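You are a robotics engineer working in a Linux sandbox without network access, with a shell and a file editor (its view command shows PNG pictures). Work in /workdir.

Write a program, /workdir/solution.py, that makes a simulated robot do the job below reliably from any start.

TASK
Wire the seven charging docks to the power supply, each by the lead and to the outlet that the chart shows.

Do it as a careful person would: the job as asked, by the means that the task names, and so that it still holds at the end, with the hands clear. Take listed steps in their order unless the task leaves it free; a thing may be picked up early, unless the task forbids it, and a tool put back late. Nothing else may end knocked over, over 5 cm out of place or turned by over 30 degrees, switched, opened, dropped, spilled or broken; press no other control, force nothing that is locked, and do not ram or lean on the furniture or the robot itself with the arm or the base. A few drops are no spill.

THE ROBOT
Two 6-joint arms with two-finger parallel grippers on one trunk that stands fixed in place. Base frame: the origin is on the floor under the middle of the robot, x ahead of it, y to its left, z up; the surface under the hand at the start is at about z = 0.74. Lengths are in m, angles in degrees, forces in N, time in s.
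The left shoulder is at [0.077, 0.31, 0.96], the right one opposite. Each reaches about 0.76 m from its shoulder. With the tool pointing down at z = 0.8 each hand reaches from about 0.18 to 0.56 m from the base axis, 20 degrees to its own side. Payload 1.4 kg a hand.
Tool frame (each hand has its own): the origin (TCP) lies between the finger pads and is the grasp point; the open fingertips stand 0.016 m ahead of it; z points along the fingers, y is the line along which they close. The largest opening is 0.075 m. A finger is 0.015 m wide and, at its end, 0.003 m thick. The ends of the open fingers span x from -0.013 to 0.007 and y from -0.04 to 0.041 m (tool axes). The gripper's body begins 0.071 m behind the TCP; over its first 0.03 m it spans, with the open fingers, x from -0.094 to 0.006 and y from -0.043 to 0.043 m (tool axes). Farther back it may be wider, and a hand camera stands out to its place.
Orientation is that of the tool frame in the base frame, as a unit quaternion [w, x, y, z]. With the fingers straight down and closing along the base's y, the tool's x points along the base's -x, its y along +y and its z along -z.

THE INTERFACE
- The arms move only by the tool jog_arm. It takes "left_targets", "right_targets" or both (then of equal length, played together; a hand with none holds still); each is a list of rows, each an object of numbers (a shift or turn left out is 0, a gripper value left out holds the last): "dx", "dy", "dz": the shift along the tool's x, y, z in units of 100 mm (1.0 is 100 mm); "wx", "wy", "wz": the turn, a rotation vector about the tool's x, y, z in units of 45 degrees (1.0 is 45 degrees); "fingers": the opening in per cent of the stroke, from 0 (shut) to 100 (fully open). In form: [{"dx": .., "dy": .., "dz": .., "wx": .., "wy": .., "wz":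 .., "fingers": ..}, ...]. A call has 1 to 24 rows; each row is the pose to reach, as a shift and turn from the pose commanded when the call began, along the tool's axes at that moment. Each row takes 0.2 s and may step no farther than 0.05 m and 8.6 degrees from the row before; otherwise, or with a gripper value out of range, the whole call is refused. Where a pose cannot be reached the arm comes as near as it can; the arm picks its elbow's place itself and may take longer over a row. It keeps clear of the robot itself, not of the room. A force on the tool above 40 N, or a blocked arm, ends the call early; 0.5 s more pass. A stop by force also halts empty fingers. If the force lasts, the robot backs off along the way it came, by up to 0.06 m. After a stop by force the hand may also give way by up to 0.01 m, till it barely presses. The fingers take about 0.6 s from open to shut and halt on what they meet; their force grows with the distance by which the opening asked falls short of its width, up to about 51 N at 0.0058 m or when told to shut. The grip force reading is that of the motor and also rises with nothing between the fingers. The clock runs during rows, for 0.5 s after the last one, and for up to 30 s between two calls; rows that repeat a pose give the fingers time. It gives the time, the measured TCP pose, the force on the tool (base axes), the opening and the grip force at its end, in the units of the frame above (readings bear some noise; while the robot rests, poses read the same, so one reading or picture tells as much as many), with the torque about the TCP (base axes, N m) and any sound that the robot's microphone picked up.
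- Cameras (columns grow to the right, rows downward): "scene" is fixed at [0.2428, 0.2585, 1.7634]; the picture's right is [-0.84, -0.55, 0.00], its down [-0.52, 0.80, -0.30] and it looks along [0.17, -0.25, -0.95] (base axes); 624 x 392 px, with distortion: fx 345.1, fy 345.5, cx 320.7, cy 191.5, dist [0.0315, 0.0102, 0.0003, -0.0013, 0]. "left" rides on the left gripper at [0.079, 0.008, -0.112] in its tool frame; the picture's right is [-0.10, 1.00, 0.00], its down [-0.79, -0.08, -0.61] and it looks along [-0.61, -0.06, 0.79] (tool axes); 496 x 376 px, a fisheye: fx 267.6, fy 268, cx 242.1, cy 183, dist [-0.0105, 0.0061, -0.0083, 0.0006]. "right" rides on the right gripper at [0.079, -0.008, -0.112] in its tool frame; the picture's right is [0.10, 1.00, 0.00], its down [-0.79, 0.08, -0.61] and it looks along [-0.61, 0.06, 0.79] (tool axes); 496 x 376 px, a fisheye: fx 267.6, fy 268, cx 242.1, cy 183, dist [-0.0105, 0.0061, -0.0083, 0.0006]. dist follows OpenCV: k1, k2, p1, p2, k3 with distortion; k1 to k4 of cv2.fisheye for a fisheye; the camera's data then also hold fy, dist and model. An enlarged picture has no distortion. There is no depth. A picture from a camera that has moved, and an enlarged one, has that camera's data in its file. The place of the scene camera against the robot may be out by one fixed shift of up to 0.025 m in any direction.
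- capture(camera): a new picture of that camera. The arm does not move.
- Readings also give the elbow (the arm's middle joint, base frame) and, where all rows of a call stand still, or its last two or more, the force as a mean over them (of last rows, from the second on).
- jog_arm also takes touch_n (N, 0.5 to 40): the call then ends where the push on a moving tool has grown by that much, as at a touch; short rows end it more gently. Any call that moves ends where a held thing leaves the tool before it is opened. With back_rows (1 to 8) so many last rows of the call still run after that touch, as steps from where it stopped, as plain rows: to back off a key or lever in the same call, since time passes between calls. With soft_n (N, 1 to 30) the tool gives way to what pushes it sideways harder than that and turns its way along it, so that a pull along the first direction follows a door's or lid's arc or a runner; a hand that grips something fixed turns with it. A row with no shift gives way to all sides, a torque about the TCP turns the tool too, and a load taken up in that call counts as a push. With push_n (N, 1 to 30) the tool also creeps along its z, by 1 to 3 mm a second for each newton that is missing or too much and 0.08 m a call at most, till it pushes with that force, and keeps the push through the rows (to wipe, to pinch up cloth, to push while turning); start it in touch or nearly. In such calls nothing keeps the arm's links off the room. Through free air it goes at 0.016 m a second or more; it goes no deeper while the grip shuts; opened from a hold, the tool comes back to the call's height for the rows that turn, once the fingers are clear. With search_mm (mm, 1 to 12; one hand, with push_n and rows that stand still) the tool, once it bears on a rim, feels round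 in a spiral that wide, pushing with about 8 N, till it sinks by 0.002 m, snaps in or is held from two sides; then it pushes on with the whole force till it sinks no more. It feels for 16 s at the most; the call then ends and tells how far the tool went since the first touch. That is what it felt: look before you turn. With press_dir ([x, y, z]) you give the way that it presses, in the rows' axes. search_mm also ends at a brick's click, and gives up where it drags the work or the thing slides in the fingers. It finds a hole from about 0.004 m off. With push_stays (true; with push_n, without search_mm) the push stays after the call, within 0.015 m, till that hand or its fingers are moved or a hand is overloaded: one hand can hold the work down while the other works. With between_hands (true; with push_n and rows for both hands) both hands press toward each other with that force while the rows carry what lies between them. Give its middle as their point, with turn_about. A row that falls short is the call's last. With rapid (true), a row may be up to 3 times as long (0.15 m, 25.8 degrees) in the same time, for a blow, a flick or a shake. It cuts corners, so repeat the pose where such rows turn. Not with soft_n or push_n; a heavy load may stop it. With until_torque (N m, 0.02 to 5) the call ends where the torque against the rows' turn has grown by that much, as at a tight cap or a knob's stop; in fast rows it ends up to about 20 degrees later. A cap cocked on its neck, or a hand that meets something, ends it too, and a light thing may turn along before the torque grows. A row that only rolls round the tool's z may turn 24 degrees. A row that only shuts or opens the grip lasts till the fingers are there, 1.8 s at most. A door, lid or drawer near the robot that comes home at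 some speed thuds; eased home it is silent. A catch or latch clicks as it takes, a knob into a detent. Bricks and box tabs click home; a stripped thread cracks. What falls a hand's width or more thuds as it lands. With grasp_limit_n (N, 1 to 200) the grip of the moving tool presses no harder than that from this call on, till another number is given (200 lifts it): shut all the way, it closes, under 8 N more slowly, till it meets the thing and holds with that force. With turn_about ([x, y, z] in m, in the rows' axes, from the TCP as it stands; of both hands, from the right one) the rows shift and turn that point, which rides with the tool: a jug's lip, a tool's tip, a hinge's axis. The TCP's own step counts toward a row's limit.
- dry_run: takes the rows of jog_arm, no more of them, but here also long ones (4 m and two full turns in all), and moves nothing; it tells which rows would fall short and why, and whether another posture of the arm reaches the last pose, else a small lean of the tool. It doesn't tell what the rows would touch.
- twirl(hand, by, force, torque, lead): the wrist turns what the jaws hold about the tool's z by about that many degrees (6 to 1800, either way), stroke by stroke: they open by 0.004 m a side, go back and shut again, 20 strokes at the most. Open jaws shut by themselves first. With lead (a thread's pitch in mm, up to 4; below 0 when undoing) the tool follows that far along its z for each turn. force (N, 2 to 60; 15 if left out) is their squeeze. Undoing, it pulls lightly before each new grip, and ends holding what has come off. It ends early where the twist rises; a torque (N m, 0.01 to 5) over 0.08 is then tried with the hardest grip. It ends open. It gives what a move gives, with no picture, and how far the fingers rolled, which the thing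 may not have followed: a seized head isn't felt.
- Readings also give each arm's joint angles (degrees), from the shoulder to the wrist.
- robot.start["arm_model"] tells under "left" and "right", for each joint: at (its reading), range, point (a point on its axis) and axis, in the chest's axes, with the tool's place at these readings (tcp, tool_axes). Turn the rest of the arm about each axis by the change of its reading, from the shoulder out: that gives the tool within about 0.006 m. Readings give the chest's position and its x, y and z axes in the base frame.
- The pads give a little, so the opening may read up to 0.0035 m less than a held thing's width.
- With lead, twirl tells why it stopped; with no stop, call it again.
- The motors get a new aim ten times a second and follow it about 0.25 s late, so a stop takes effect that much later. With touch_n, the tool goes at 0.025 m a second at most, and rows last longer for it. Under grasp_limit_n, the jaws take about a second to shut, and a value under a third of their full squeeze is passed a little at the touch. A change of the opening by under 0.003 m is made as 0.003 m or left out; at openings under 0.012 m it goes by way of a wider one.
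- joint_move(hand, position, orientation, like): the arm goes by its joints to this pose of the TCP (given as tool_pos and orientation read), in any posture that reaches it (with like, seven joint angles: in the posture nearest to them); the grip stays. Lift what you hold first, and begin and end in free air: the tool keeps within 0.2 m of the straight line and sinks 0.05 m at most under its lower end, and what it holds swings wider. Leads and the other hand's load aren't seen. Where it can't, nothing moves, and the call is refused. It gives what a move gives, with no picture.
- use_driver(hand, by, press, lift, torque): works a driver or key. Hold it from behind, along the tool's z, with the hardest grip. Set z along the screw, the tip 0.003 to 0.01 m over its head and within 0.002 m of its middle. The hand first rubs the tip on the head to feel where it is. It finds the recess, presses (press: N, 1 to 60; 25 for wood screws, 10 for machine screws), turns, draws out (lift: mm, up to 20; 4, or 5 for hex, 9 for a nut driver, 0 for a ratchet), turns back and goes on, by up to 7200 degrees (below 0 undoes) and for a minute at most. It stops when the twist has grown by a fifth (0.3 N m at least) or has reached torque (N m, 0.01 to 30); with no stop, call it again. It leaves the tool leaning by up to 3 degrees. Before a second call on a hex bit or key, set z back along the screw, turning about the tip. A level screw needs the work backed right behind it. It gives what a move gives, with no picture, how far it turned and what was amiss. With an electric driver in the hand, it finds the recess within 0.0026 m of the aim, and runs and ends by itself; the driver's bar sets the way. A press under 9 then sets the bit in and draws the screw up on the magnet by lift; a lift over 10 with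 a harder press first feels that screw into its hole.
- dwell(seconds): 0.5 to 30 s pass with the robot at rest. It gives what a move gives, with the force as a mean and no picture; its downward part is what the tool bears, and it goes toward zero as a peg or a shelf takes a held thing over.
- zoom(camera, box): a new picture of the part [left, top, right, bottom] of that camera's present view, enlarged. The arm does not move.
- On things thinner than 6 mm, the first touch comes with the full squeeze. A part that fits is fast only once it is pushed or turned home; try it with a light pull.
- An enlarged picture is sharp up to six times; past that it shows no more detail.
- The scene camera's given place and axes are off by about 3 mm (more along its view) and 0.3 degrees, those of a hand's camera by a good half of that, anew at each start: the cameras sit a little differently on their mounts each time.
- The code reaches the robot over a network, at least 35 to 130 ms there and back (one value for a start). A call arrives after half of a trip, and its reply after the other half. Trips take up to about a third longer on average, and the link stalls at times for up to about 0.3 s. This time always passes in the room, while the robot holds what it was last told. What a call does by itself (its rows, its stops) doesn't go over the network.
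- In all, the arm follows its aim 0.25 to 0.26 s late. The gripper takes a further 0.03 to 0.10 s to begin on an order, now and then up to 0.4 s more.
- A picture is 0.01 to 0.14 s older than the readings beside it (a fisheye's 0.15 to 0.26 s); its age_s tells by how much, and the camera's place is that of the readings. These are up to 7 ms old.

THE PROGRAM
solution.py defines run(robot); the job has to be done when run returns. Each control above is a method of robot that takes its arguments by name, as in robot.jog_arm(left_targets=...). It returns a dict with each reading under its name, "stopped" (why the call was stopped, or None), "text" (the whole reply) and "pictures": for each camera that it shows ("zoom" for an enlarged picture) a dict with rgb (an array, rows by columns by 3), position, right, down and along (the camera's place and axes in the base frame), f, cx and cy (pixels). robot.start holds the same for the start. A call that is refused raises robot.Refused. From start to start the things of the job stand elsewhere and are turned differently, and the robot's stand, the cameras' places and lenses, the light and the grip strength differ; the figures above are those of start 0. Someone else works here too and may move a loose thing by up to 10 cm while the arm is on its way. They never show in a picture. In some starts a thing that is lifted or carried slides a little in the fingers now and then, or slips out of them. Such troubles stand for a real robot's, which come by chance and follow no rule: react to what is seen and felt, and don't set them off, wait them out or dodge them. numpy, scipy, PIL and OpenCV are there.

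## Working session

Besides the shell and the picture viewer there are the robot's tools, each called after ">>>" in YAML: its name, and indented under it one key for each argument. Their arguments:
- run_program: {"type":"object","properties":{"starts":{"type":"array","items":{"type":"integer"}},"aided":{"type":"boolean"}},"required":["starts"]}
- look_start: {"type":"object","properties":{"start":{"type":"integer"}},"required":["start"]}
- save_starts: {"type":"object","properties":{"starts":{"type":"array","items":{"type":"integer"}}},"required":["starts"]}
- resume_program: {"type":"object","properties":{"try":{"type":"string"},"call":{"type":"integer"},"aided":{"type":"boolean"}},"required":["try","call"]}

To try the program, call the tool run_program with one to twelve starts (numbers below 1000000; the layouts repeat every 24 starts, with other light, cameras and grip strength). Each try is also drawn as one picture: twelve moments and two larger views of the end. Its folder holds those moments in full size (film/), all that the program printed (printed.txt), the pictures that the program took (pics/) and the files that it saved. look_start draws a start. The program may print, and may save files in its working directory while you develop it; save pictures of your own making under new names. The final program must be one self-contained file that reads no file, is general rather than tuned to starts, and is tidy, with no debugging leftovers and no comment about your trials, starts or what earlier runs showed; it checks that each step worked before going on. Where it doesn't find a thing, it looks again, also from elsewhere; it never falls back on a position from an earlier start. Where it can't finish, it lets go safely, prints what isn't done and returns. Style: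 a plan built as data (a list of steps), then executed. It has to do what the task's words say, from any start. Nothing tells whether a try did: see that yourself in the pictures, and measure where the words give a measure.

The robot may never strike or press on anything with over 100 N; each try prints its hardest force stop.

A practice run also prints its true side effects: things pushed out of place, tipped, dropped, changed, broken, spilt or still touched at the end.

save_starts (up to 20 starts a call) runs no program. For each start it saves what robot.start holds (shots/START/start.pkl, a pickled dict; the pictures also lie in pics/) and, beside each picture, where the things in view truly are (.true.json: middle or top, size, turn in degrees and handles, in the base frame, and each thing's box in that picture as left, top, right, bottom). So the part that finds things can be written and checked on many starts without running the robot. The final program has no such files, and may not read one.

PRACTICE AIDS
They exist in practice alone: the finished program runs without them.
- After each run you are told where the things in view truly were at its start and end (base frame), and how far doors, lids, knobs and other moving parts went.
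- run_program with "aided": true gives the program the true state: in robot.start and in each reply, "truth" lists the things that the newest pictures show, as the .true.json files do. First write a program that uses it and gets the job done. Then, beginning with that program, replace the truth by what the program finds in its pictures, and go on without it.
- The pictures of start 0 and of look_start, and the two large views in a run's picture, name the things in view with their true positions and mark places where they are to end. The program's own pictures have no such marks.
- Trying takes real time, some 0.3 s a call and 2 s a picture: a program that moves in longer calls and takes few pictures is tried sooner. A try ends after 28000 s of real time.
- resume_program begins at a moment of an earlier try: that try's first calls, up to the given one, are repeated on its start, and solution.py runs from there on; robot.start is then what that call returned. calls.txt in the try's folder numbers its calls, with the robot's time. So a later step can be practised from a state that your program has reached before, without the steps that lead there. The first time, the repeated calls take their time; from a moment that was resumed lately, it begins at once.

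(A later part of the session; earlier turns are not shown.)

```bash
cd /workdir; cat src/c_plugs.py
```

```text
# -------------------------------------------------------------------------- seeing the plugs

# A plug's frame lies in the middle of its body, with x toward the barrel.
RADIUS, HALF = 7.5 * MM, 14.55 * MM
TIP = np.array([24 * MM, 0, 0])
CABLE = 2.3 * MM  # the radius of a cable
STRIDE = 5 * MM  # the step in which a cable is followed
HUES = {"red": 0, "orange": 23, "yellow": 50, "green": 138, "blue": 220, "purple": 275}
COLOURS = tuple(colour for _, colour, _ in CHART)


def plug_pose(x, y, z, heading, pitch=0.0):
    return pose(turn([0, 0, heading]) @ turn([0, -pitch, 0]), [x, y, z])


def heading_of(T):
    return np.arctan2(T[1, 0], T[0, 0])


def pitch_of(T):
    return np.arcsin(np.clip(T[2, 0], -1, 1))


def table_brightness(view, light, plain):
    """How bright the bare table would be at each pixel."""
    step = 6
    rows, columns = np.mgrid[:light.shape[0]:step, :light.shape[1]:step]
    pixels = np.stack([columns, rows], axis=-1)
    spots = view.on_plane(pixels, 2, TABLE)
    bare = plain[::step, ::step] & (view.rays(pixels)[..., 2] < -0.1) & ~on_station(spots)
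    values = light[::step, ::step]
    if bare.sum() < 50:
        return np.full_like(light, np.median(light))
    ground = np.full_like(values, np.percentile(values[bare], 65))
    for blur, low, high in ((14, 0.55, 1.35), (8, 0.75, 1.2), (6, 0.85, 1.12)):
        weight = (bare & (values > low * ground) & (values < high * ground)).astype(np.float32)
        total, count = (cv2.GaussianBlur(image, (0, 0), blur) for image in (values * weight, weight))
        ground = (total + 0.02 * ground) / (count + 0.02)
    return cv2.resize(ground, light.shape[::-1])


def colour_layers(view):
    """For each lead, an image that falls off at the lead's edge, and a mask of its colour."""
    if not hasattr(view, "layers"):
        rgb = cv2.GaussianBlur(view.rgb, (0, 0), 0.8)
        top = rgb.max(axis=2)
        plain = (top - rgb.min(axis=2) < 0.3 * top) & (top > 60)
        cast = np.median(rgb[plain], axis=0) if plain.sum() > 500 else np.ones(3)
        rgb = (rgb * cast.mean() / cast).astype(np.float32)
        hue, saturation, value = cv2.split(cv2.cvtColor(rgb, cv2.COLOR_RGB2HSV))
        off = np.abs((hue - np.array(list(HUES.values()))[:, None, None] + 180) % 360 - 180)
        chroma = saturation * value
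        vivid = (saturation > 0.3) & (chroma > 15)
        view.layers = {}
        for k, colour in enumerate(HUES):
            own = (off.argmin(axis=0) == k) & (off[k] < 35)
            softened = cv2.GaussianBlur(own.astype(np.float32), (0, 0), 0.7)
            view.layers[colour] = (chroma * np.minimum(1, 2 * softened), own & vivid)
        light = rgb.min(axis=2)
        ground = table_brightness(view, light, saturation < 0.2)
        view.layers["white"] = (light, (light > 1.14 * ground + 2) & (saturation < 0.2))
    return view.layers


def lead_masks(view, colour):
    """Where a lead shows in a picture, and where the other leads do."""
    layers = colour_layers(view)
    others = np.any([layers[other][1] for other in COLOURS if other != colour], axis=0)
    return layers[colour][1].astype(np.float32), others.astype(np.float32)


def share_of(view, mask, frame, xs, ys, z=0):
    """The share of a level patch (in mm, in a plug's or cable's frame) that a mask covers."""
    patch = np.stack(np.broadcast_arrays(np.asarray(xs)[:, None], ys, z), axis=-1) * MM
    return sample(mask, view.project(apply(frame, patch))).mean()


def outline(view, plug):
    """Points on the outline of a plug's body, in the plug's frame, with their picture normals."""
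    eye = apply(np.linalg.inv(plug), view.camera[:3, 3])
    facing = np.arctan2(eye[2], eye[1])
    spread = np.arccos(min(1.0, RADIUS / np.hypot(eye[1], eye[2])))
    points, tangents = [], []
    for angle in (facing - spread, facing + spread):
        for x in np.linspace(-HALF + 2 * MM, HALF - 2 * MM, 14):
            points.append([x, RADIUS * np.cos(angle), RADIUS * np.sin(angle)])
            tangents.append([1, 0, 0])
    for end in (-1, 1):
        far_rim = end * eye[0] > HALF
        middle, span = (facing + np.pi, np.pi - spread) if far_rim else (facing, spread)
        rim = RADIUS - 0.15 * MM
        for angle in middle + span * np.linspace(-0.85, 0.85, 16):
            points.append([end * (HALF - 0.5 * MM), rim * np.cos(angle), rim * np.sin(angle)])
            tangents.append([0, -np.sin(angle), np.cos(angle)])
    points, tangents = np.array(points), np.array(tangents)
    pixels = view.project(apply(plug, points))
    along = unit(view.project(apply(plug, points + 0.1 * MM * tangents)) - pixels)
    normals = np.c_[along[:, 1], -along[:, 0]]
    outward = np.sum(normals * (pixels - view.project(plug[:3, 3])), axis=1)
    normals *= np.sign(outward)[:, None]

    # Where the strain relief leaves the body there is no edge to see.
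    root, tail = view.project(apply(plug, [[-HALF, 0, 0], [-HALF - 25 * MM, 0, 0]]))
    share = np.clip((pixels - root) @ (tail - root) / np.sum((tail - root) ** 2), 0, 1)
    gap = np.linalg.norm(pixels - root - share[:, None] * (tail - root), axis=1)
    free = gap > 4.2 * MM * view.focal / view.local(plug[:3, 3])[2]
    return points[free], normals[free]


def fit_plug(view, colour, prior, slack, reach=4 * MM, shaded=False):
    """Fits a plug's outline to the picture's edges, within slack (plug axes) of the prior.

    Returns the pose and the share of the unhidden outline that lies on an edge. A shaded plug
    may be darker than what is behind it.
    """
    layer, plug, slack = colour_layers(view)[colour][0], prior, np.asarray(slack)
    step, agreement, others = np.zeros(6), 0.0, lead_masks(view, colour)[1]

    def moved(step):
        return prior @ pose(turn(step[3:]), step[:3])

    for window in reach * np.array([1, 0.7, 0.45, 0.3, 0.2]) + 0.4 * MM:
        points, normals = outline(view, plug)
        pixels, scale = view.project(apply(plug, points)), view.focal / view.local(plug[:3, 3])[2]
        if not (scale > 0 and view.inside(pixels, 2).mean() > 0.7):
            return prior, 0.0
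        offsets = np.arange(-np.ceil(window * scale) - 2, np.ceil(window * scale) + 2.1, 0.5)
        profile = sample(layer, pixels[:, None] + normals[:, None] * offsets[:, None])
        fall = -ndimage.gaussian_filter1d(profile, max(1.5, 0.25 * MM * scale), axis=1, order=1)
        fall = np.abs(fall) if shaded else fall
        favoured = fall * np.exp(-0.5 * (offsets / (window * scale)) ** 2)
        each, at = np.arange(len(points)), 1 + favoured[:, 1:-1].argmax(axis=1)
        strength = fall[each, at]
        edge = offsets[at] + 0.5 * peak_offset(fall[each, at - 1], strength, fall[each, at + 1])
        trust = np.clip(strength / max(0.5 * np.percentile(strength, 75), 1.0), 0, 1)
        hidden = sample(others, pixels - normals * 1 * MM * scale) > 0.5
        trust *= view.inside(pixels, 2) & ~hidden
        found = pixels + normals * edge[:, None]

        def misses(step):
            return np.sum((view.project(apply(moved(step), points)) - found) * normals, axis=1)

        noise = max(0.5, 0.15 * window * scale)
        for _ in range(4):
            miss = misses(step)
            slope = np.array([misses(step + 1e-5 * e) - miss for e in np.eye(6)]).T / 1e-5
            weight = trust ** 2 / noise ** 2 / (1 + (miss / noise) ** 2) / 4
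            normal = slope.T @ (slope * weight[:, None]) + np.diag(slack ** -2.0)
            step = step - np.linalg.solve(normal, slope.T @ (weight * miss) + step / slack ** 2)
        plug = moved(step)
        on_edge = (np.abs(misses(step)) < max(1.0, 0.4 * MM * scale)) & (trust > 0.4)
        agreement = on_edge.mean() / max(1 - 0.8 * hidden.mean(), 0.6)
    return plug, agreement


def likeness(view, masks, middles, heading):
    """How well a lying plug at each of these places explains a lead's mask: about 1 at best."""
    own, others = masks
    axis, middles = np.array([np.cos(heading), np.sin(heading), 0]), middles[:, None]
    sight = unit(middles - view.camera[:3, 3])
    across = np.cross(axis, sight)
    overhang = RADIUS * np.abs(sight @ axis) / np.linalg.norm(across, axis=-1)

    def shares(xs, ys, beyond=0):
        x, y = (grid.ravel() * MM for grid in np.meshgrid(xs, ys))
        pixels = view.project(middles + axis * (x + beyond * overhang)[..., None] + unit(across) * y[:, None])
        return sample(own, pixels).mean(axis=1), sample(others, pixels).mean(axis=1)

    body, over_body = shares([-12, -8, -4, 0, 4, 8, 12], [-5, 0, 5])
    tail, over_tail = shares([-17, -20, -23, -27], [0], -1)
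    flanks = shares([-10, -3, 3, 10], [-10, 10])[0]
    nose = shares([17, 21], [-3, 0, 3], 1)[0]
    shoulders = shares([-18, -22], [-6.5, 6.5], -1)[0]
    return (0.8 * (body + 0.7 * np.minimum(over_body, body)) + 0.2 * (tail + 0.6 * over_tail)
            - 0.6 * flanks - 0.4 * nose - 0.3 * shoulders)


def overlaps(plug, places):
    """Whether these places are too near a plug to be the middle of another one."""
    along, aside, _ = np.abs(apply(np.linalg.inv(plug), places)).T
    return (along < 27 * MM) & (aside < 11.5 * MM)


def find_plugs(view, colour, area):
    """The plugs of one colour that lie in an area (x0, x1, y0, y1), also under other leads.

    Returns (merit, pose) for each, the surest first; the merit is about 2 at best.
    """
    xs, ys = np.arange(area[0], area[1], MM), np.arange(area[2], area[3], MM)
    ground = np.stack(np.broadcast_arrays(xs[:, None], ys, TABLE + RADIUS), axis=-1)
    pixels, masks = view.project(ground), lead_masks(view, colour)
    own, others = ((sample(mask, pixels) > 0.5) & view.inside(pixels) & ~on_station(ground) for mask in masks)
    bridged = ndimage.binary_closing(own, iterations=5) & ndimage.binary_dilation(others)
    depth = ndimage.distance_transform_edt(own | bridged)
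    thick = ndimage.binary_dilation((depth > 3.9) & (ndimage.maximum_filter(depth, size=21) < 17), iterations=2)
    places, headings = ground[::2, ::2][thick[::2, ::2]], np.arange(0, 360, 10) * DEG
    if len(places) == 0:
        return []
    scores = np.array([likeness(view, masks, places, heading) for heading in headings])
    slack = np.r_[10 * MM, 10 * MM, 2.5 * MM, 1e-6, 6 * DEG, 20 * DEG]
    plugs = []
    for _ in range(8):
        way, place = np.unravel_index(scores.argmax(), scores.shape)
        if scores.max() < 0.45:
            break
        plug, agreement = fit_plug(view, colour, plug_pose(*places[place], headings[way]), slack, 3 * MM)
        merit = scores.max() + agreement
        scores[:, np.linalg.norm(places - places[place], axis=1) < 6 * MM] = 0
        if (agreement > 0.45 and merit > 1.12 and share_of(view, masks[0], plug, range(-12, 13), range(-5, 6)) > 0.4
                and not any(overlaps(other, plug[:3, 3]) for _, other in plugs)):
            plugs.append((merit, plug))
            scores[:, overlaps(plug, places)] = 0
    return sorted(plugs, key=lambda found: -found[0])


def trace_cable(view, colour, plug, length):
    """Follows a plug's cable back over the table, as long as it shows or lies under other leads.

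    Returns a frame every STRIDE, with its x toward the plug.
    """
    own, others = lead_masks(view, colour)
    bends = np.array([0, -7, 7, -16, 16, -28, 28]) * DEG
    start = apply(plug, [-HALF - STRIDE, 0, 0])
    paths, scores, gaps = np.array([[np.r_[start, heading_of(plug)]]]), np.zeros(1), np.zeros(1)
    for level in np.maximum(start[2] - 1 * MM * np.arange(length / STRIDE), TABLE + CABLE):
        headings = (paths[:, -1, 3, None] + bends).ravel()
        axes = np.c_[np.cos(headings), np.sin(headings), 0 * headings]
        points = np.repeat(paths[:, -1, :3], len(bends), axis=0) - STRIDE * axes
        points[:, 2] = level
        pixels = view.project(points[:, None] + np.cross(UP, axes)[:, None] * np.linspace(-2, 2, 5)[:, None] * MM)
        seen, hidden = (sample(mask, pixels).mean(axis=1) * view.inside(pixels[:, 2]) for mask in (own, others))
        gaps = (np.repeat(gaps, len(bends)) + np.where(hidden > 0.4, 1, 3)) * (seen < 0.4)
        scores = (scores[:, None] - 1.5 * bends ** 2).ravel() + seen + 0.5 * hidden
        order = np.array([k for k in np.argsort(-scores) if gaps[k] < 9], int)
        if len(order) == 0:
            break
        steps = np.c_[points, headings]
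        keep = order[np.sort(np.unique(np.round(steps[order] / [MM, MM, 1, 10 * DEG]), axis=0, return_index=True)[1])[:60]]
        paths = np.concatenate([paths[keep // len(bends)], steps[keep, None]], axis=1)
        scores, gaps = scores[keep], gaps[keep]
    return [plug_pose(*step) for step in np.c_[paths[0, :, :3], ndimage.uniform_filter1d(paths[0, :, 3], 4)]]


def last_crossing(view, colour, plug, covers, length):
    """How far behind a plug's middle a lead of the colours in covers still lies across it; else 0."""
    frames = [plug @ pose(position=[-back * MM, 0, 0]) for back in (5, 10, 15)] + trace_cable(view, colour, plug, length)
    return max((distance(frame, plug) for mask in (lead_masks(view, cover)[0] for cover in covers)
                for frame in frames if share_of(view, mask, frame, [-2, 0, 2], [0]) > 0.5), default=0.0)
```

```bash
cd /workdir; cat src/d_arm.py src/e_cell.py
```

```text
# ----------------------------------------------------------------------------------- the arms

JOINTS = [0, 1, 3, 4, 5, 6]  # the readings hold a third joint that does not exist
STIFFNESS = np.array([80, 80, 80, 10, 10, 10])  # of the joints, in N m per radian
SHOULDER_AND_ELBOW, WRIST = [0, 1, 2], [3, 4]
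POSTURE = np.array([0, 35, 100, 25, 90, 0]) * DEG  # joint angles in the middle of the work
STROKE = 75 * MM
STAND = (0.17, 0.9)  # front and top of the robot's own stand, with a margin, in the base frame


def hand_points():
    """Points on the outside of the nearly shut fingers, the gripper's body and the camera."""
    slices = np.array(((16, -6, 6, 14), (5, -15, 6, 16), (-10, -28, 6, 19), (-30, -45, 6, 28),
                       (-55, -66, 6, 40), (-71, -94, 6, 45), (-101, -94, 6, 50)))
    slices = np.vstack([slices, (slices[1:] + slices[:-1]) / 2, (-88, 60, 95, 30), (-125, 60, 110, 30)])
    return np.array([(x, side * half, z) for z, front, back, half in slices
                     for x in np.linspace(front, back, 4) for side in np.linspace(-1, 1, 5)]) * MM


HAND = hand_points()
WRIST_MOTORS = np.array([(0, y, z) for y in (-68, 68) for z in (-130, -230)]) * MM


class Arm:
    """One arm with its camera. It moves to true poses in the station frame.

    The true pose is base @ chain(joints + offsets), with the base, the joints' offsets and the
    camera's mount learned from every picture that shows the station.
    """

    def __init__(self, robot, name):
        self.robot, self.name = robot, name
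        self.side = 1 if name == "left" else -1
        start = robot.start
        model = start["arm_model"][name]
        chest = pose(squared_up(np.array(start["chest axes"]).T), start["chest position"])
        self.zero = np.array(model["at"])[JOINTS] * DEG
        self.limits = np.array(model["range"])[JOINTS].T * DEG
        self.pivots = apply(chest, np.array(model["point"])[JOINTS])
        self.axes = unit(np.array(model["axis"])[JOINTS] @ chest[:3, :3].T)
        self.home = chest @ pose(squared_up(np.array(model["tool_axes"]).T), model["tcp"])
        self.errors = np.zeros(18)
        self.sightings = []
        self.friction = np.array([0.42, 1.15, 1.0, 0.92, 0.62, 0.55]) * DEG
        self.bias = np.zeros(6)  # how far the command leads a joint in the middle of its friction
        self.strain = 0.0  # how far a load has bent the wrist in the last move
        self.command = None  # the commanded pose, where it is known
        self.partner = self
        self.sounds = ""
        self.read(start)
        self.lens = start["pictures"][name]
        self.mount = np.linalg.inv(self.chain(self.joints)[0]) @ camera_pose(self.lens)

    # Kinematics.

    def chain(self, joints):
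        """The tool's pose in the base frame at these joint angles, and its Jacobian."""
        T, axes, pivots = np.eye(4), [], []
        for axis, pivot, angle in zip(self.axes, self.pivots, joints - self.zero):
            axes.append(T[:3, :3] @ axis)
            pivots.append(apply(T, pivot))
            R = turn(axis * angle)
            T = T @ pose(R, pivot - R @ pivot)
        T = T @ self.home
        return T, np.vstack([np.cross(axes, T[:3, 3] - np.array(pivots)).T, np.transpose(axes)])

    def solve(self, T, joints):
        """The joint angles for a pose in the base frame, and whether they reach it."""
        for _ in range(30):
            reached, jacobian = self.chain(joints)
            error = difference(T, reached)
            if np.abs(error).max() < 1e-5:
                return joints, True
            step = np.linalg.solve(jacobian.T @ jacobian + 1e-5 * np.eye(6), jacobian.T @ error)
            joints = np.clip(joints + step * min(1, 0.5 / np.abs(step).max()), *self.limits)
        return joints, False

    def true_poses(self, joints, errors):
        """The true poses of the tool and of the camera."""
        tool = pose(turn(errors[3:6]), errors[:3]) @ self.chain(joints + errors[6:12])[0]
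        return tool, tool @ pose(turn(errors[15:]), errors[12:15]) @ self.mount

    @property
    def base(self):
        return pose(turn(self.errors[3:6]), self.errors[:3])

    @property
    def tool(self):
        return self.true_poses(self.joints, self.errors)[0]

    @property
    def camera(self):
        return self.true_poses(self.joints, self.errors)[1]

    def joints_for(self, T, near=POSTURE):
        """The joint angles for a true pose, and whether they reach it."""
        offsets = self.errors[6:12]
        joints, reached = self.solve(np.linalg.inv(self.base) @ T, near + offsets)
        return (joints - offsets, reached) if reached or near is POSTURE else self.joints_for(T)

    def slope(self, joints, point):
        """How a point of the tool moves in the station frame with each joint."""
        T, jacobian = self.chain(joints + self.errors[6:12])
        return self.base[:3, :3] @ (jacobian[:3] + np.cross(jacobian[3:].T, T[:3, :3] @ point).T)

    def reaches(self, T, elbow=45 * DEG):
        """Whether a true pose leaves the elbow this bent, and room to the limits, robot and bench."""
        _, side, level = apply(T, np.vstack([HAND, WRIST_MOTORS])).T
        if np.any((side < BENCH[0]) | ((side > BENCH[1]) & (level < BENCH[2]))):
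            return False
        joints, reached = self.joints_for(T)
        low, high = self.limits + np.array([[3, 72, 3, 3, 3, 3], [-3, -3, -14, -2, -3, -3]]) * DEG
        x, _, z = apply(self.chain(joints)[0], HAND).T
        return bool(reached and joints[2] > elbow and np.all((low < joints) & (joints < high))
                    and np.all((x > STAND[0]) | (z > STAND[1])))

    # Readings and calibration.

    def read(self, reply):
        w, x, y, z = reply[f"{self.name}_orientation"]
        T = pose(Rotation.from_quat([x, y, z, w]).as_matrix(), reply[f"{self.name}_tool_pos"])
        self.angles = reply[f"{self.name}_joint angles"]
        self.joints = self.solve(T, np.array(self.angles)[JOINTS] * DEG)[0]
        self.width = reply[f"{self.name}_width"]
        self.sounds += str(reply.get("heard", ""))

    def learn(self, camera, information):
        """Takes in one more true camera pose, measured at the present joint angles."""
        floor = np.diag(np.r_[[0.4 * MM] * 3, [0.13 * DEG] * 3] ** 2)
        spread = np.linalg.inv(information + np.diag([1e2] * 3 + [1e1] * 3)) + floor
        self.sightings.append((self.joints, camera, np.linalg.cholesky(np.linalg.inv(spread)).T))
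        scale = np.r_[[1.0] * 3, 1 * DEG, 1 * DEG, 20 * DEG, 0.2 * DEG, [0.8 * DEG] * 2,
                      [3 * DEG] * 3, [1.5 * MM] * 3, [0.2 * DEG] * 3]

        def misfit(errors):
            return np.array([weight @ difference(seen, self.true_poses(joints, errors)[1])
                             for joints, seen, weight in self.sightings])

        for _ in range(3 if len(self.sightings) < 4 else 1):
            miss = misfit(self.errors)
            slope = np.array([(misfit(self.errors + 1e-6 * e) - miss).ravel() for e in np.eye(18)]).T / 1e-6
            size = np.linalg.norm(miss, axis=1)
            weight = np.repeat(1 / (1 + (size / (8 + 2 * np.median(size))) ** 2), 6)
            if len(self.sightings) < 8:
                weight[:] = 1
            normal = slope.T @ (slope * weight[:, None]) + np.diag(scale ** -2)
            pull = slope.T @ (weight * miss.ravel()) + self.errors / scale ** 2
            self.errors = self.errors - np.linalg.solve(normal, pull)

    def look(self, points=None, box=None):
        """An enlarged picture round these points of the station frame, or of this box."""
        if box is None:
            local = apply(np.linalg.inv(self.camera), points)
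            radial = np.maximum(np.hypot(local[:, 0], local[:, 1]), 1e-9)
            bent = np.arctan2(radial, local[:, 2]) / radial * self.lens["f"]
            pixels = local[:, :2] * bent[:, None] + (self.lens["cx"], self.lens["cy"])
            size = np.array(self.lens["rgb"].shape[1::-1])
            low, high = (np.clip(corner, 0, size) for corner in (pixels.min(axis=0), pixels.max(axis=0)))
            half = np.maximum((high - low) / 2, 40)
            middle = np.clip((low + high) / 2, half, size - half)
            box = np.r_[middle - half, middle + half]
        picture = self.robot.zoom(camera=self.name, box=[int(round(side)) for side in box])["pictures"]["zoom"]
        self.joints = self.solve(camera_pose(picture) @ np.linalg.inv(self.mount), self.joints)[0]
        return View(picture, self.camera)

    # Motion.

    def settle(self):
        """Commands the pose that the arm is in. Returns whether the robot took that."""
        self.command = self.chain(self.joints)[0]
        x, y, z, w = Rotation.from_matrix(self.command[:3, :3]).as_quat().tolist()
        try:
            self.read(self.robot.joint_move(hand=self.name, position=self.command[:3, 3].tolist(),
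                                            orientation=[w, x, y, z], like=list(self.angles)))
        except self.robot.Refused as refusal:
            say("settle refused", refusal)
            return False
        return True

    def jog(self, rows):
        """Plays rows. Returns whether they ran to the end; a stop resets both arms' commands."""
        reply = self.robot.jog_arm(**{f"{self.name}_targets": rows})
        self.read(reply)
        if reply["stopped"] or "out of reach" in reply["text"]:
            say("  stop:", reply["stopped"] or reply["text"][reply["text"].find("out of reach"):][:150])
            self.command = self.partner.command = None
            self.partner.read(reply)
            return False
        return True

    def send(self, commands, opening=None):
        """Plays commanded poses (base frame). Returns whether they ran to the end."""
        known = self.command is not None or self.settle()
        steps, last = [], self.command
        for T in commands:
            gap = difference(T, last)
            count = int(max(np.linalg.norm(gap[:3]) / 0.045, np.linalg.norm(gap[3:]) / (8 * DEG))) + 1
            steps += [nudged(last, gap * (k + 1) / count) for k in range(count)]
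            last = T
        for first in range(0, len(steps), 24):
            rows = []
            for T in steps[first:first + 24]:
                local = np.linalg.inv(self.command) @ T
                values = np.r_[local[:3, 3] / 0.1, turn_vector(local[:3, :3]) / (45 * DEG)]
                rows.append(dict(zip(("dx", "dy", "dz", "wx", "wy", "wz"), values.tolist())))
                if opening is not None:
                    rows[-1]["fingers"] = 100 * opening / STROKE
            self.command = T
            if not self.jog(rows):
                return False
        if not known:
            self.command = None
        return True

    def track(self, path, free=True, opening=None):
        """Follows a path of joint angles, leading each joint by the lag that its friction causes."""
        commands, last, way = [], self.joints, np.zeros(6)
        for joints in path:
            moving = np.abs(joints - last) > 0.04 * DEG
            way = np.where(moving, np.sign(joints - last), way)
            last = np.where(moving, joints, last)
            commands.append(self.chain(np.clip(joints + self.bias + way * self.friction, *self.limits))[0])
        if not self.send(commands, opening):
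            return False
        short = (path[-1] - self.joints) * np.abs(way)
        self.strain = np.abs(self.bias + short)[WRIST].max()
        if free:
            self.bias = np.clip(self.bias + 0.6 * np.clip(short, -1.5 * DEG, 1.5 * DEG), -4 * DEG, 4 * DEG)
            self.friction = np.clip(self.friction + 0.1 * way * np.clip(short, -0.4 * DEG, 0.25 * DEG),
                                    0.2 * DEG, 1.6 * DEG)
        return True

    def move(self, *targets, pace=30 * MM, **options):
        """Goes along straight lines through true poses, pace metres a row, and ends gently."""
        marks, lengths, last = [self.joints], [0.0], self.tool
        for target in targets:
            gap = difference(target, last)
            rows = max(np.linalg.norm(gap[:3]) / pace, np.linalg.norm(gap[3:]) / (6.5 * DEG))
            count = int(rows) + 2
            for k in range(count):
                joints, reached = self.joints_for(nudged(last, gap * (k + 1) / count), marks[-1])
                if reached:
                    swing = np.abs(joints - marks[-1]).max() / (8 * DEG)
                    lengths.append(lengths[-1] + max(rows / count, swing, 1e-6))
                    marks.append(joints)
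            last = target
        if not reached:
            raise Trouble(f"the {self.name} arm does not reach there")
        steady = np.linspace(0, lengths[-1], int(lengths[-1]) + 2)[1:]
        stops = np.r_[steady[:-1], steady[-1] - np.array([0.5, 0.2, 0.05, 0]) * steady[0]]
        path = np.array([np.interp(stops, lengths, column) for column in np.transpose(marks)]).T
        if not self.track(path, **options):
            raise Trouble(f"the {self.name} arm was stopped on its way")

    def joints_toward(self, point, goal, which, axes):
        """Joint angles that bring a point of the tool to goal along some axes, by some joints."""
        joints = self.joints.copy()
        for _ in range(3):
            error = goal - apply(self.true_poses(joints, self.errors)[0], point)
            joints[which] += np.linalg.lstsq(axes @ self.slope(joints, point)[:, which], axes @ error, rcond=None)[0]
        return joints

    def creep(self, point, goal, free=True):
        """Takes a point of the tool a short way to goal with the wrist held still."""
        step = self.joints_toward(point, goal, SHOULDER_AND_ELBOW, np.eye(3)) - self.joints
        step[np.abs(step) < 0.06 * DEG] = 0
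        self.track([self.joints + step * share for share in (0.1, 0.35, 0.65, 0.9, 1)], free)

    def trim(self, point, goal, axes, tolerance=0.6 * MM):
        """Brings a point of the tool to goal along two axes by the wrist, which moves finely."""
        for _ in range(5):
            if np.abs(axes @ (goal - apply(self.tool, point))).max() < tolerance:
                break
            step = np.clip(self.joints_toward(point, goal, WRIST, axes) - self.joints, -3 * DEG, 3 * DEG)
            step[np.abs(step) < 0.1 * DEG] = 0
            self.track([self.joints + step] * 2)

    def press(self, target, point, forces):
        """Holds a true pose while a point of the tool pushes along x with these forces in turn.

        Each joint is led by just the angle that its spring needs, so the tool does not tip.
        """
        joints = self.joints_for(target, self.joints)[0]
        lead = self.slope(joints, point)[0] / STIFFNESS
        self.send([self.chain(joints + self.bias + lead * force)[0] for force in forces])

    def relax(self):
        """Takes all push off the joints."""
        self.bias = np.clip(self.bias, -0.3 * DEG, 0.3 * DEG)
        if self.command is not None or not self.settle():
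            self.send([self.chain(self.joints)[0]] * 2)

    def grip(self, opening):
        self.jog([{"fingers": 100 * opening / STROKE}] * 2)


# ------------------------------------------------------------------- getting to know the place

TILT = 30 * DEG
WIDE = (95, 20, 395, 320)  # a part of the hand camera's picture round the fingers
# The supply, the docks on their riser and the devices in them: front, half width, top.
BLOCKS = np.array([(0, 152, 20), (70, 325, 40), (75, 305, 70), (108, 300, 160)]) * MM


def box_round(middle, reach):
    return np.asarray(middle) + np.array(list(np.ndindex(2, 2, 2))) * 2 * np.asarray(reach) - reach


def clearance(tool, plugged=()):
    """How far the hand stays from the station and the plugs in these sockets; below 0 if it hits."""
    x, y, z = apply(tool, HAND).T[:, :, None]
    gaps = [np.maximum.reduce([BLOCKS[:, 0] - x, np.abs(y) - BLOCKS[:, 1], z - BLOCKS[:, 2]]).min()]
    for socket in plugged:
        face, side, level = SOCKETS[socket]
        gaps.append(np.maximum(face - 2 * HALF - x, np.hypot(y - side, z - level) - RADIUS).min())
    return min(gaps)


def take_bearings(arm, view):
    """Places a view by the sockets it shows and teaches the arm. Returns whether that worked."""
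    prior = view.camera
    if len(arm.sightings) < 5:
        result = recognise_station(view)
    else:
        holes, result = find_holes(view), None
        slack = np.r_[[2 * MM] * 3, [0.6 * DEG] * 3]
        for tolerance in (0.025, 0.008, 0.003):
            which, pixels = pair_up(view, holes, tolerance * view.focal)
            result = fit_camera(view, HOLES[which], pixels, prior, slack) if len(which) >= 2 else None
    if result is None:
        view.camera = prior
        return False
    if len(arm.sightings) == 0:
        arm.errors[:3] = view.camera[:3, 3] - prior[:3, 3]
    arm.learn(view.camera, result[1])
    return True


def park(arm):
    """Lifts a hand out of the other one's way, beside its own shoulder."""
    rest = arm.base @ tool_pose([0.30, arm.side * 0.33, 1.0], 0)
    if np.linalg.norm(arm.tool[:3, 3] - rest[:3, 3]) > 30 * MM:
        lifted = shifted(arm.tool, UP * max(0, rest[2, 3] - 0.1 - arm.tool[2, 3]))
        arm.move(lifted, rest, pace=45 * MM)


def calibrate(arm):
    """Finds the station and looks at it from several postures to learn the arm's errors."""
    for x, y, z in ((0.36, 0.08, 0.92), (0.36, -0.03, 0.92), (0.33, 0.2, 0.92), (0.3, 0.08, 0.95)):
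        arm.move(arm.base @ tool_pose([x, arm.side * y, z], 25 * DEG), pace=45 * MM)
        if take_bearings(arm, arm.look(box=WIDE)):
            break
    else:
        raise Trouble(f"the {arm.name} hand does not find the power supply")
    for x, y, z, tilt, heading in ((-90, 0, 110, 35, -15), (-70, 60, 80, 20, 10), (-80, 150, 90, 35, -15),
                                   (-90, 200, 130, 20, -35), (-130, 120, 150, 10, 0), (-70, 90, 90, 35, 0),
                                   (-60, 20, 80, 30, 0)):
        target = tool_pose(np.array([x, arm.side * y, z]) * MM, tilt * DEG, arm.side * heading * DEG)
        if arm.reaches(target):
            arm.move(target, pace=40 * MM)
            take_bearings(arm, arm.look(box=WIDE))
    if len(arm.sightings) < 5:
        raise Trouble(f"the {arm.name} hand sees too little of the station")
```

```bash
cd /workdir; cat src/f_hand.py
```

```text
# ------------------------------------------------------------------------- handling one plug

OPENING = 22 * MM
GRIPPED = (12 * MM, 14.4 * MM)  # the opening that is read with a plug's body alone in the fingers
EMPTY = 0.5 * MM  # an opening under this means that the fingers hold nothing
HEEL = np.array([6 * MM, 0, 16 * MM])  # the rear corner of the fingertips, in the tool frame
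CARRY = 80 * MM  # the height at which a plug clears the station's sockets and the other leads
CLEAR = -135 * MM  # plugs this far back lie behind the loops of the leads that are wired
ASIDE = 340 * MM  # plugs this far to the side lie beyond those loops
AT_REST = np.r_[4 * MM, 4 * MM, 1.5 * MM, 1e-6, 3 * DEG, 3 * DEG]  # slack of a plug seen before
IN_HAND = np.r_[4 * MM, 2 * MM, 1.5 * MM, 1e-6, 6 * DEG, 2 * DEG]  # slack of a held plug


def holding(tilt=TILT, behind=3 * MM, shallower=0.0, reverse=False):
    """The pose of a held plug in the tool frame, with the fingertips behind its middle."""
    plug = plug_pose(behind + 16 * MM * np.sin(tilt), 0, -11 * MM - shallower, np.pi * reverse)
    return np.linalg.inv(tool_pose([0, 0, 0], tilt)) @ plug


def seated(socket, short=0.0):
    """The pose of a plug in a socket, or this far short of it."""
    return pose(position=SOCKETS[socket] - [HALF + short, 0, 0])


def tool_for(plug, hold):
    return plug @ np.linalg.inv(hold)


def is_firm(arm, hold, margin=0.0):
    """Whether the fingers have a plug's body so squarely that it cannot slip under a push."""
    along, _, height = apply(np.linalg.inv(hold), HEEL)
    return abs(along + 7.5 * MM) < 8.5 * MM - margin and height < 1 * MM - margin and 12.9 * MM < arm.width < GRIPPED[1]


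def can_insert(arm, socket, hold, elbow=45 * DEG, room=7 * MM):
    tool = tool_for(seated(socket), hold)
    above = shifted(tool, [-42 * MM, 0, CARRY - SOCKETS[socket][2]])
    return clearance(tool) > room and arm.reaches(tool, elbow) and arm.reaches(above, elbow)


def backed_off(arm, tool, rise, back):
    """A pose above this one and behind it, as far as the arm has room for that."""
    forward = unit(np.cross(tool[:3, 1], UP))
    spots = [shifted(tool, UP * rise - forward * back * share) for share in (1, 0.6, 0.3, 0)]
    return next(filter(arm.reaches, spots), spots[-1])


def hover(arm, place, hold, opening):
    """Comes in from behind, under what hangs over a place, and looks at it from close by."""
    tool = tool_for(place, hold)
    arm.move(backed_off(arm, tool, 75 * MM, 40 * MM), opening=opening)
    arm.move(backed_off(arm, tool, 30 * MM, 14 * MM), pace=20 * MM)
    return arm.look(box_round(place[:3, 3] + UP * 5 * MM, [34 * MM, 30 * MM, 17 * MM]))


def close_on(arm, place, hold):
    """Lowers the fingers the last of the way round a plug or a cable, and shuts them."""
    cradle, middle = hold[:3, 3], place[:3, 3]
    arm.move(shifted(tool_for(place, hold), UP * 12 * MM), pace=10 * MM)
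    arm.trim(cradle, middle, place[:3, :2].T, 1 * MM)
    arm.creep(cradle, middle, free=False)
    short = (apply(arm.tool, cradle) - middle)[2]
    if short > 2 * MM:
        arm.creep(cradle, middle - UP * min(short, 5 * MM), free=False)
    say("down", round(short * 1000, 1), (apply(arm.tool, cradle) - middle) * 1000)
    arm.grip(0)


def grasp(arm, colour, plug, hold, sight=UP):
    """Comes down on a plug and closes on it. Returns its pose in the hand.

    The plug may lie higher than was thought, along the line of sight on which it was seen.
    """
    view = hover(arm, plug, hold, OPENING)
    x, y = plug[:2, 3]
    priors = [shifted(plug, sight / sight[2] * rise * MM) for rise in (0, 6, 12)]
    priors += [other for _, other in find_plugs(view, colour, (x - 16 * MM, x + 16 * MM, y - 16 * MM, y + 16 * MM))
               if other[:3, 0] @ plug[:3, 0] > 0.9 and abs((other[:3, 3] - plug[:3, 3]) @ plug[:3, 1]) < 9 * MM]
    fits = [fit_plug(view, colour, prior, AT_REST, 5 * MM) for prior in priors]
    say("hover", *[show(p) + " %.2f" % a for p, a in fits])
    plug, agreement = max(fits, key=lambda fit: fit[1] - 0.01 * fit[0][2, 3] / MM - 0.01 * distance(fit[0], plug) / MM)
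    if agreement < 0.4:
        raise Trouble(f"the {colour} plug is no longer where it was")
    close_on(arm, plug, hold)
    if arm.width > GRIPPED[1]:
        say("too wide", arm.width)
        arm.grip(OPENING - 2 * MM)
        arm.creep(hold[:3, 3], plug[:3, 3] + UP * 3.5 * MM, free=False)
        arm.grip(0)
    say("grip", arm.width)
    if arm.width < GRIPPED[0]:
        raise Trouble(f"the fingers missed the {colour} plug")
    slip = (np.linalg.inv(plug) @ arm.tool @ hold)[:3, 3]
    return hold @ pose(position=-slip * [1, 0, 1])


def grasp_cable(arm, colour, place, hold):
    """Comes down on a cable and closes on it. The white one may not show in the hand's shade."""
    view = hover(arm, place, hold, 17 * MM)
    (own, others), offsets = lead_masks(view, colour), np.arange(-9, 9.1, 0.5)
    shares = [share_of(view, own, place, range(-6, 7), offset + np.arange(-2.5, 3)) - 0.02 * abs(offset)
              for offset in offsets]
    say("cable", offsets[np.argmax(shares)], round(max(shares), 2))
    if max(shares) > 0.4:
        place = shifted(place, place[:3, 1] * offsets[np.argmax(shares)] * MM)
    elif colour != "white" or share_of(view, others, place, range(-6, 7), range(-6, 7)) > 0.1:
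        raise Trouble(f"the {colour} cable is no longer where it was")
    close_on(arm, place, hold)
    say("grip", arm.width)
    if arm.width < EMPTY:
        raise Trouble(f"the fingers missed the {colour} cable")


def check_hold(arm, colour, hold, also=()):
    """Measures how the plug sits in the fingers. Returns that and the picture."""
    view = arm.look(np.vstack([apply(arm.tool @ hold, box_round([0, 0, 0], [20 * MM, 16 * MM, 14 * MM])), *also]))
    plug, agreement = fit_plug(view, colour, arm.tool @ hold, IN_HAND, shaded=colour == "white")
    say("held", show(tool_pose([0, 0, 0], TILT) @ np.linalg.inv(arm.tool) @ plug), round(agreement, 2), "heel", apply(np.linalg.inv(plug) @ arm.tool, HEEL) * 1000, "expected", apply(np.linalg.inv(hold), HEEL) * 1000, "w", arm.width)
    if arm.width < GRIPPED[0] or agreement < 0.35:
        raise Trouble(f"the {colour} plug sits badly in the fingers")
    return np.linalg.inv(arm.tool) @ plug, view


def haul(arm, colour, *tools, pace=25 * MM):
    """Takes what the hand holds through these poses in stages, feeling for a snagged lead."""
    least = GRIPPED[0] if arm.width > GRIPPED[0] else EMPTY
    for tool in tools:
        for stage in stages(arm.tool, tool, 70 * MM):
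            if not arm.joints_for(stage)[1] and tool is not tools[-1]:
                continue
            before = arm.tool
            arm.move(stage, pace=pace)
            say("  haul", show(arm.tool @ holding()), "strain %.1f" % (arm.strain / DEG), arm.width)
            if arm.width < least:
                raise Trouble(f"the {colour} lead slipped out of the fingers")
            if arm.strain > 5 * DEG:
                arm.move(before, free=False)
                raise Trouble(f"the {colour} lead is snagged")


def carry(arm, colour, hold, goal, height):
    """Takes the held plug over to goal at this height."""
    rise = height - (arm.tool @ hold)[2, 3]
    lift = [backed_off(arm, arm.tool, rise, 0.3 * rise)] if rise > 12 * MM else []
    over = [tool_for(shifted(goal, UP * (height - goal[2, 3])), hold)] if height > goal[2, 3] + 8 * MM else []
    haul(arm, colour, *lift, *over, tool_for(goal, hold))


def aloft(arm, x, y, z, tilts=(30, 45, 60, 75, 90)):
    """A pose that the arm reaches at this height, as near to x and y as it can."""
    spots = (tool_pose([x + ahead * MM, y + arm.side * aside * MM, z], tilt * DEG)
             for aside in range(0, 300, 30) for ahead in (0, 20, 40) for tilt in tilts)
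    return next(filter(arm.reaches, spots), arm.tool)


def swing_over(arm, colour, y, height):
    """Takes the held plug sideways in an arc, so that its cable is lifted over the other leads."""
    rise = max(CARRY - arm.tool[2, 3], 0)
    haul(arm, colour, backed_off(arm, arm.tool, rise, 0.3 * rise), aloft(arm, -55 * MM, y, height))


def draw_out(arm, colour, landing, toward):
    """Lifts a lead by the held plug till it hangs clear of the others, and lays it on top of them.

    The plug is tipped up as it rises, so that what lies on it slides off. The other plug comes
    down near landing, and the hand ends beside that, on the side of toward.
    """
    x, y = min(arm.tool[0, 3], -80 * MM), np.clip(arm.tool[1, 3], -330 * MM, 330 * MM)
    back, side = landing
    offset = np.copysign(max(abs(toward - side) / 2, 60 * MM), toward - side)
    up = [aloft(arm, x, y, z * MM, (75, 60, 45, 90)) for z in (130, 250, 360, 460)]
    down = [aloft(arm, back + ahead * MM, side, z * MM) for ahead, z in ((30, 460), (30, 370), (-50, 260))]
    haul(arm, colour, *up, *down, aloft(arm, -110 * MM, side + offset, 130 * MM))


def withdraw(arm):
    """Lifts a hand above the leads."""
    rise = 115 * MM - arm.tool[2, 3]
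    if rise > 10 * MM:
        arm.move(backed_off(arm, arm.tool, rise, 35 * MM))


def let_go(arm):
    """Opens the fingers a little and lifts them clear."""
    arm.relax()
    arm.grip(OPENING)
    arm.move(backed_off(arm, arm.tool, 36 * MM, 9 * MM), pace=12 * MM, free=False)
    withdraw(arm)


def lay_down(arm, colour, hold, spot):
    far = np.linalg.norm(difference(spot, arm.tool @ hold)[:2]) > 80 * MM
    carry(arm, colour, hold, shifted(spot, UP * 12 * MM), 50 * MM if far else 20 * MM)
    arm.creep(hold[:3, 3], spot[:3, 3] + UP * 1 * MM, free=False)
    let_go(arm)


def tug(arm, colour, hold, spot):
    """Draws a plug by its held cable out from under what lies on it, and trails it to a spot."""
    out = shifted(arm.tool, UP * 10 * MM - (arm.tool @ hold)[:3, 0] * 35 * MM)
    end = shifted(tool_for(spot, hold), UP * 8 * MM)
    way = [out] if arm.reaches(out) and clearance(out) > 0 else []
    if abs(difference(end, (way or [arm.tool])[0])[:3] @ spot[:3, 1]) > 25 * MM:
        way.append(shifted(end, UP * 25 * MM + spot[:3, 0] * 45 * MM))
    haul(arm, colour, *way, end, pace=15 * MM)
    let_go(arm)


def push(arm, hold, mouth, depth, forces):
    """Pushes the held plug along the socket's axis. Returns how far its tip is from the mouth."""
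    tip = apply(hold, TIP)
    arm.press(tool_for(pose(position=mouth - TIP + [depth, 0, 0]), hold), tip, forces)
    say("  push", forces, (apply(arm.tool, tip) - mouth) * 1000, arm.width, arm.sounds)
    return apply(arm.tool, tip) - mouth


def push_home(arm, hold, mouth):
    """Pushes ever harder while the plug stays on the socket's axis. Returns whether it went in."""
    def is_straight(off):
        return np.abs(off[1:]).max() < 5 * MM and is_firm(arm, hold)

    arm.sounds = ""
    for depth, forces, deepest in ((8, (4, 4), 14), (10, (8, 11, 11), 18), (11, (11, 15, 18, 20, 20), 20),
                                   (12, (12, 18, 23, 26, 26), 22)):
        off = push(arm, hold, mouth, depth * MM, forces)
        if "snap" in arm.sounds:
            return True
        if off[0] > deepest * MM or not is_straight(off):
            break
    off = push(arm, hold, mouth, -10 * MM, (0, 0))
    if off[0] > 0 and is_straight(off):
        push(arm, hold, mouth, 12 * MM, (10, 18, 24, 28, 31, 31))
        return True
    return False


def insert(arm, colour, socket, gripped):
    """Lines the held plug up with the socket by sight and pushes it in till it snaps."""
    mouth, across, hold = SOCKETS[socket], np.eye(3)[1:], gripped

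    def line_up():
        arm.move(tool_for(seated(socket, 32 * MM), hold), tool_for(seated(socket, 22 * MM), hold), pace=8 * MM)

    def measure():
        measured, view = check_hold(arm, colour, gripped, box_round(mouth, [0, 10 * MM, 10 * MM]))
        if not (is_firm(arm, measured) and can_insert(arm, socket, measured, 33 * DEG, 2 * MM)):
            raise Trouble(f"the {colour} plug has shifted in the fingers")
        return measured, view

    carry(arm, colour, hold, seated(socket, 42 * MM), CARRY)
    line_up()
    take_bearings(arm, arm.look(box=WIDE))
    for aside in np.array([(0, 0, -0.6), (0, 0, -2), (0, 0, 1), (0, 2, -1), (0, -2, -1)]) * MM:
        hold, view = measure()
        if np.linalg.norm(difference(arm.tool @ hold, seated(socket))[4:]) > 2.5 * DEG:
            line_up()
            hold, view = measure()
        pixel = find_socket(view, mouth)
        goal = (mouth if pixel is None else view.on_plane(pixel, 0, mouth[0])) + aside
        tip = apply(hold, TIP)
        say("socket", pixel is not None, (goal - mouth) * 1000, "tip", (apply(arm.tool, tip) - goal) * 1000, "bias", arm.bias / DEG, "elbow %d" % (arm.joints[2] / DEG))
        arm.trim(tip, goal, across, 1.5 * MM)
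        arm.creep(tip, goal - [3 * MM, 0, 0])
        arm.trim(tip, goal, across)
        say("near", (apply(arm.tool, tip) - goal) * 1000)
        if np.abs(across @ (apply(arm.tool, tip) - goal)).max() < 2 * MM:
            arm.creep(tip, goal + [7 * MM, 0, 0], free=False)
            say("poke", (apply(arm.tool, tip) - goal) * 1000)
            if push_home(arm, hold, goal):
                return
        line_up()
    raise Trouble(f"the {colour} plug does not go into {socket}")


def free_hand(arm):
    """Lays down whatever a hand holds after a step went wrong, and lifts it."""
    x, y, z = arm.tool[:3, 3]
    if EMPTY < arm.width < 16 * MM and z > 5 * MM:
        spots = [tool_pose([min(x, back), y, TABLE + 23 * MM], tilt) for back in (CLEAR, -90 * MM) for tilt in (TILT, 0)]
        down = next(filter(arm.reaches, spots), spots[2])
        with contextlib.suppress(Trouble):
            arm.move(shifted(arm.tool, [down[0, 3] - x, 0, 0]), down, pace=15 * MM, free=False)
    with contextlib.suppress(Trouble):
        if arm.width < OPENING - 1 * MM or z < 20 * MM:
            let_go(arm)
        withdraw(arm)
```

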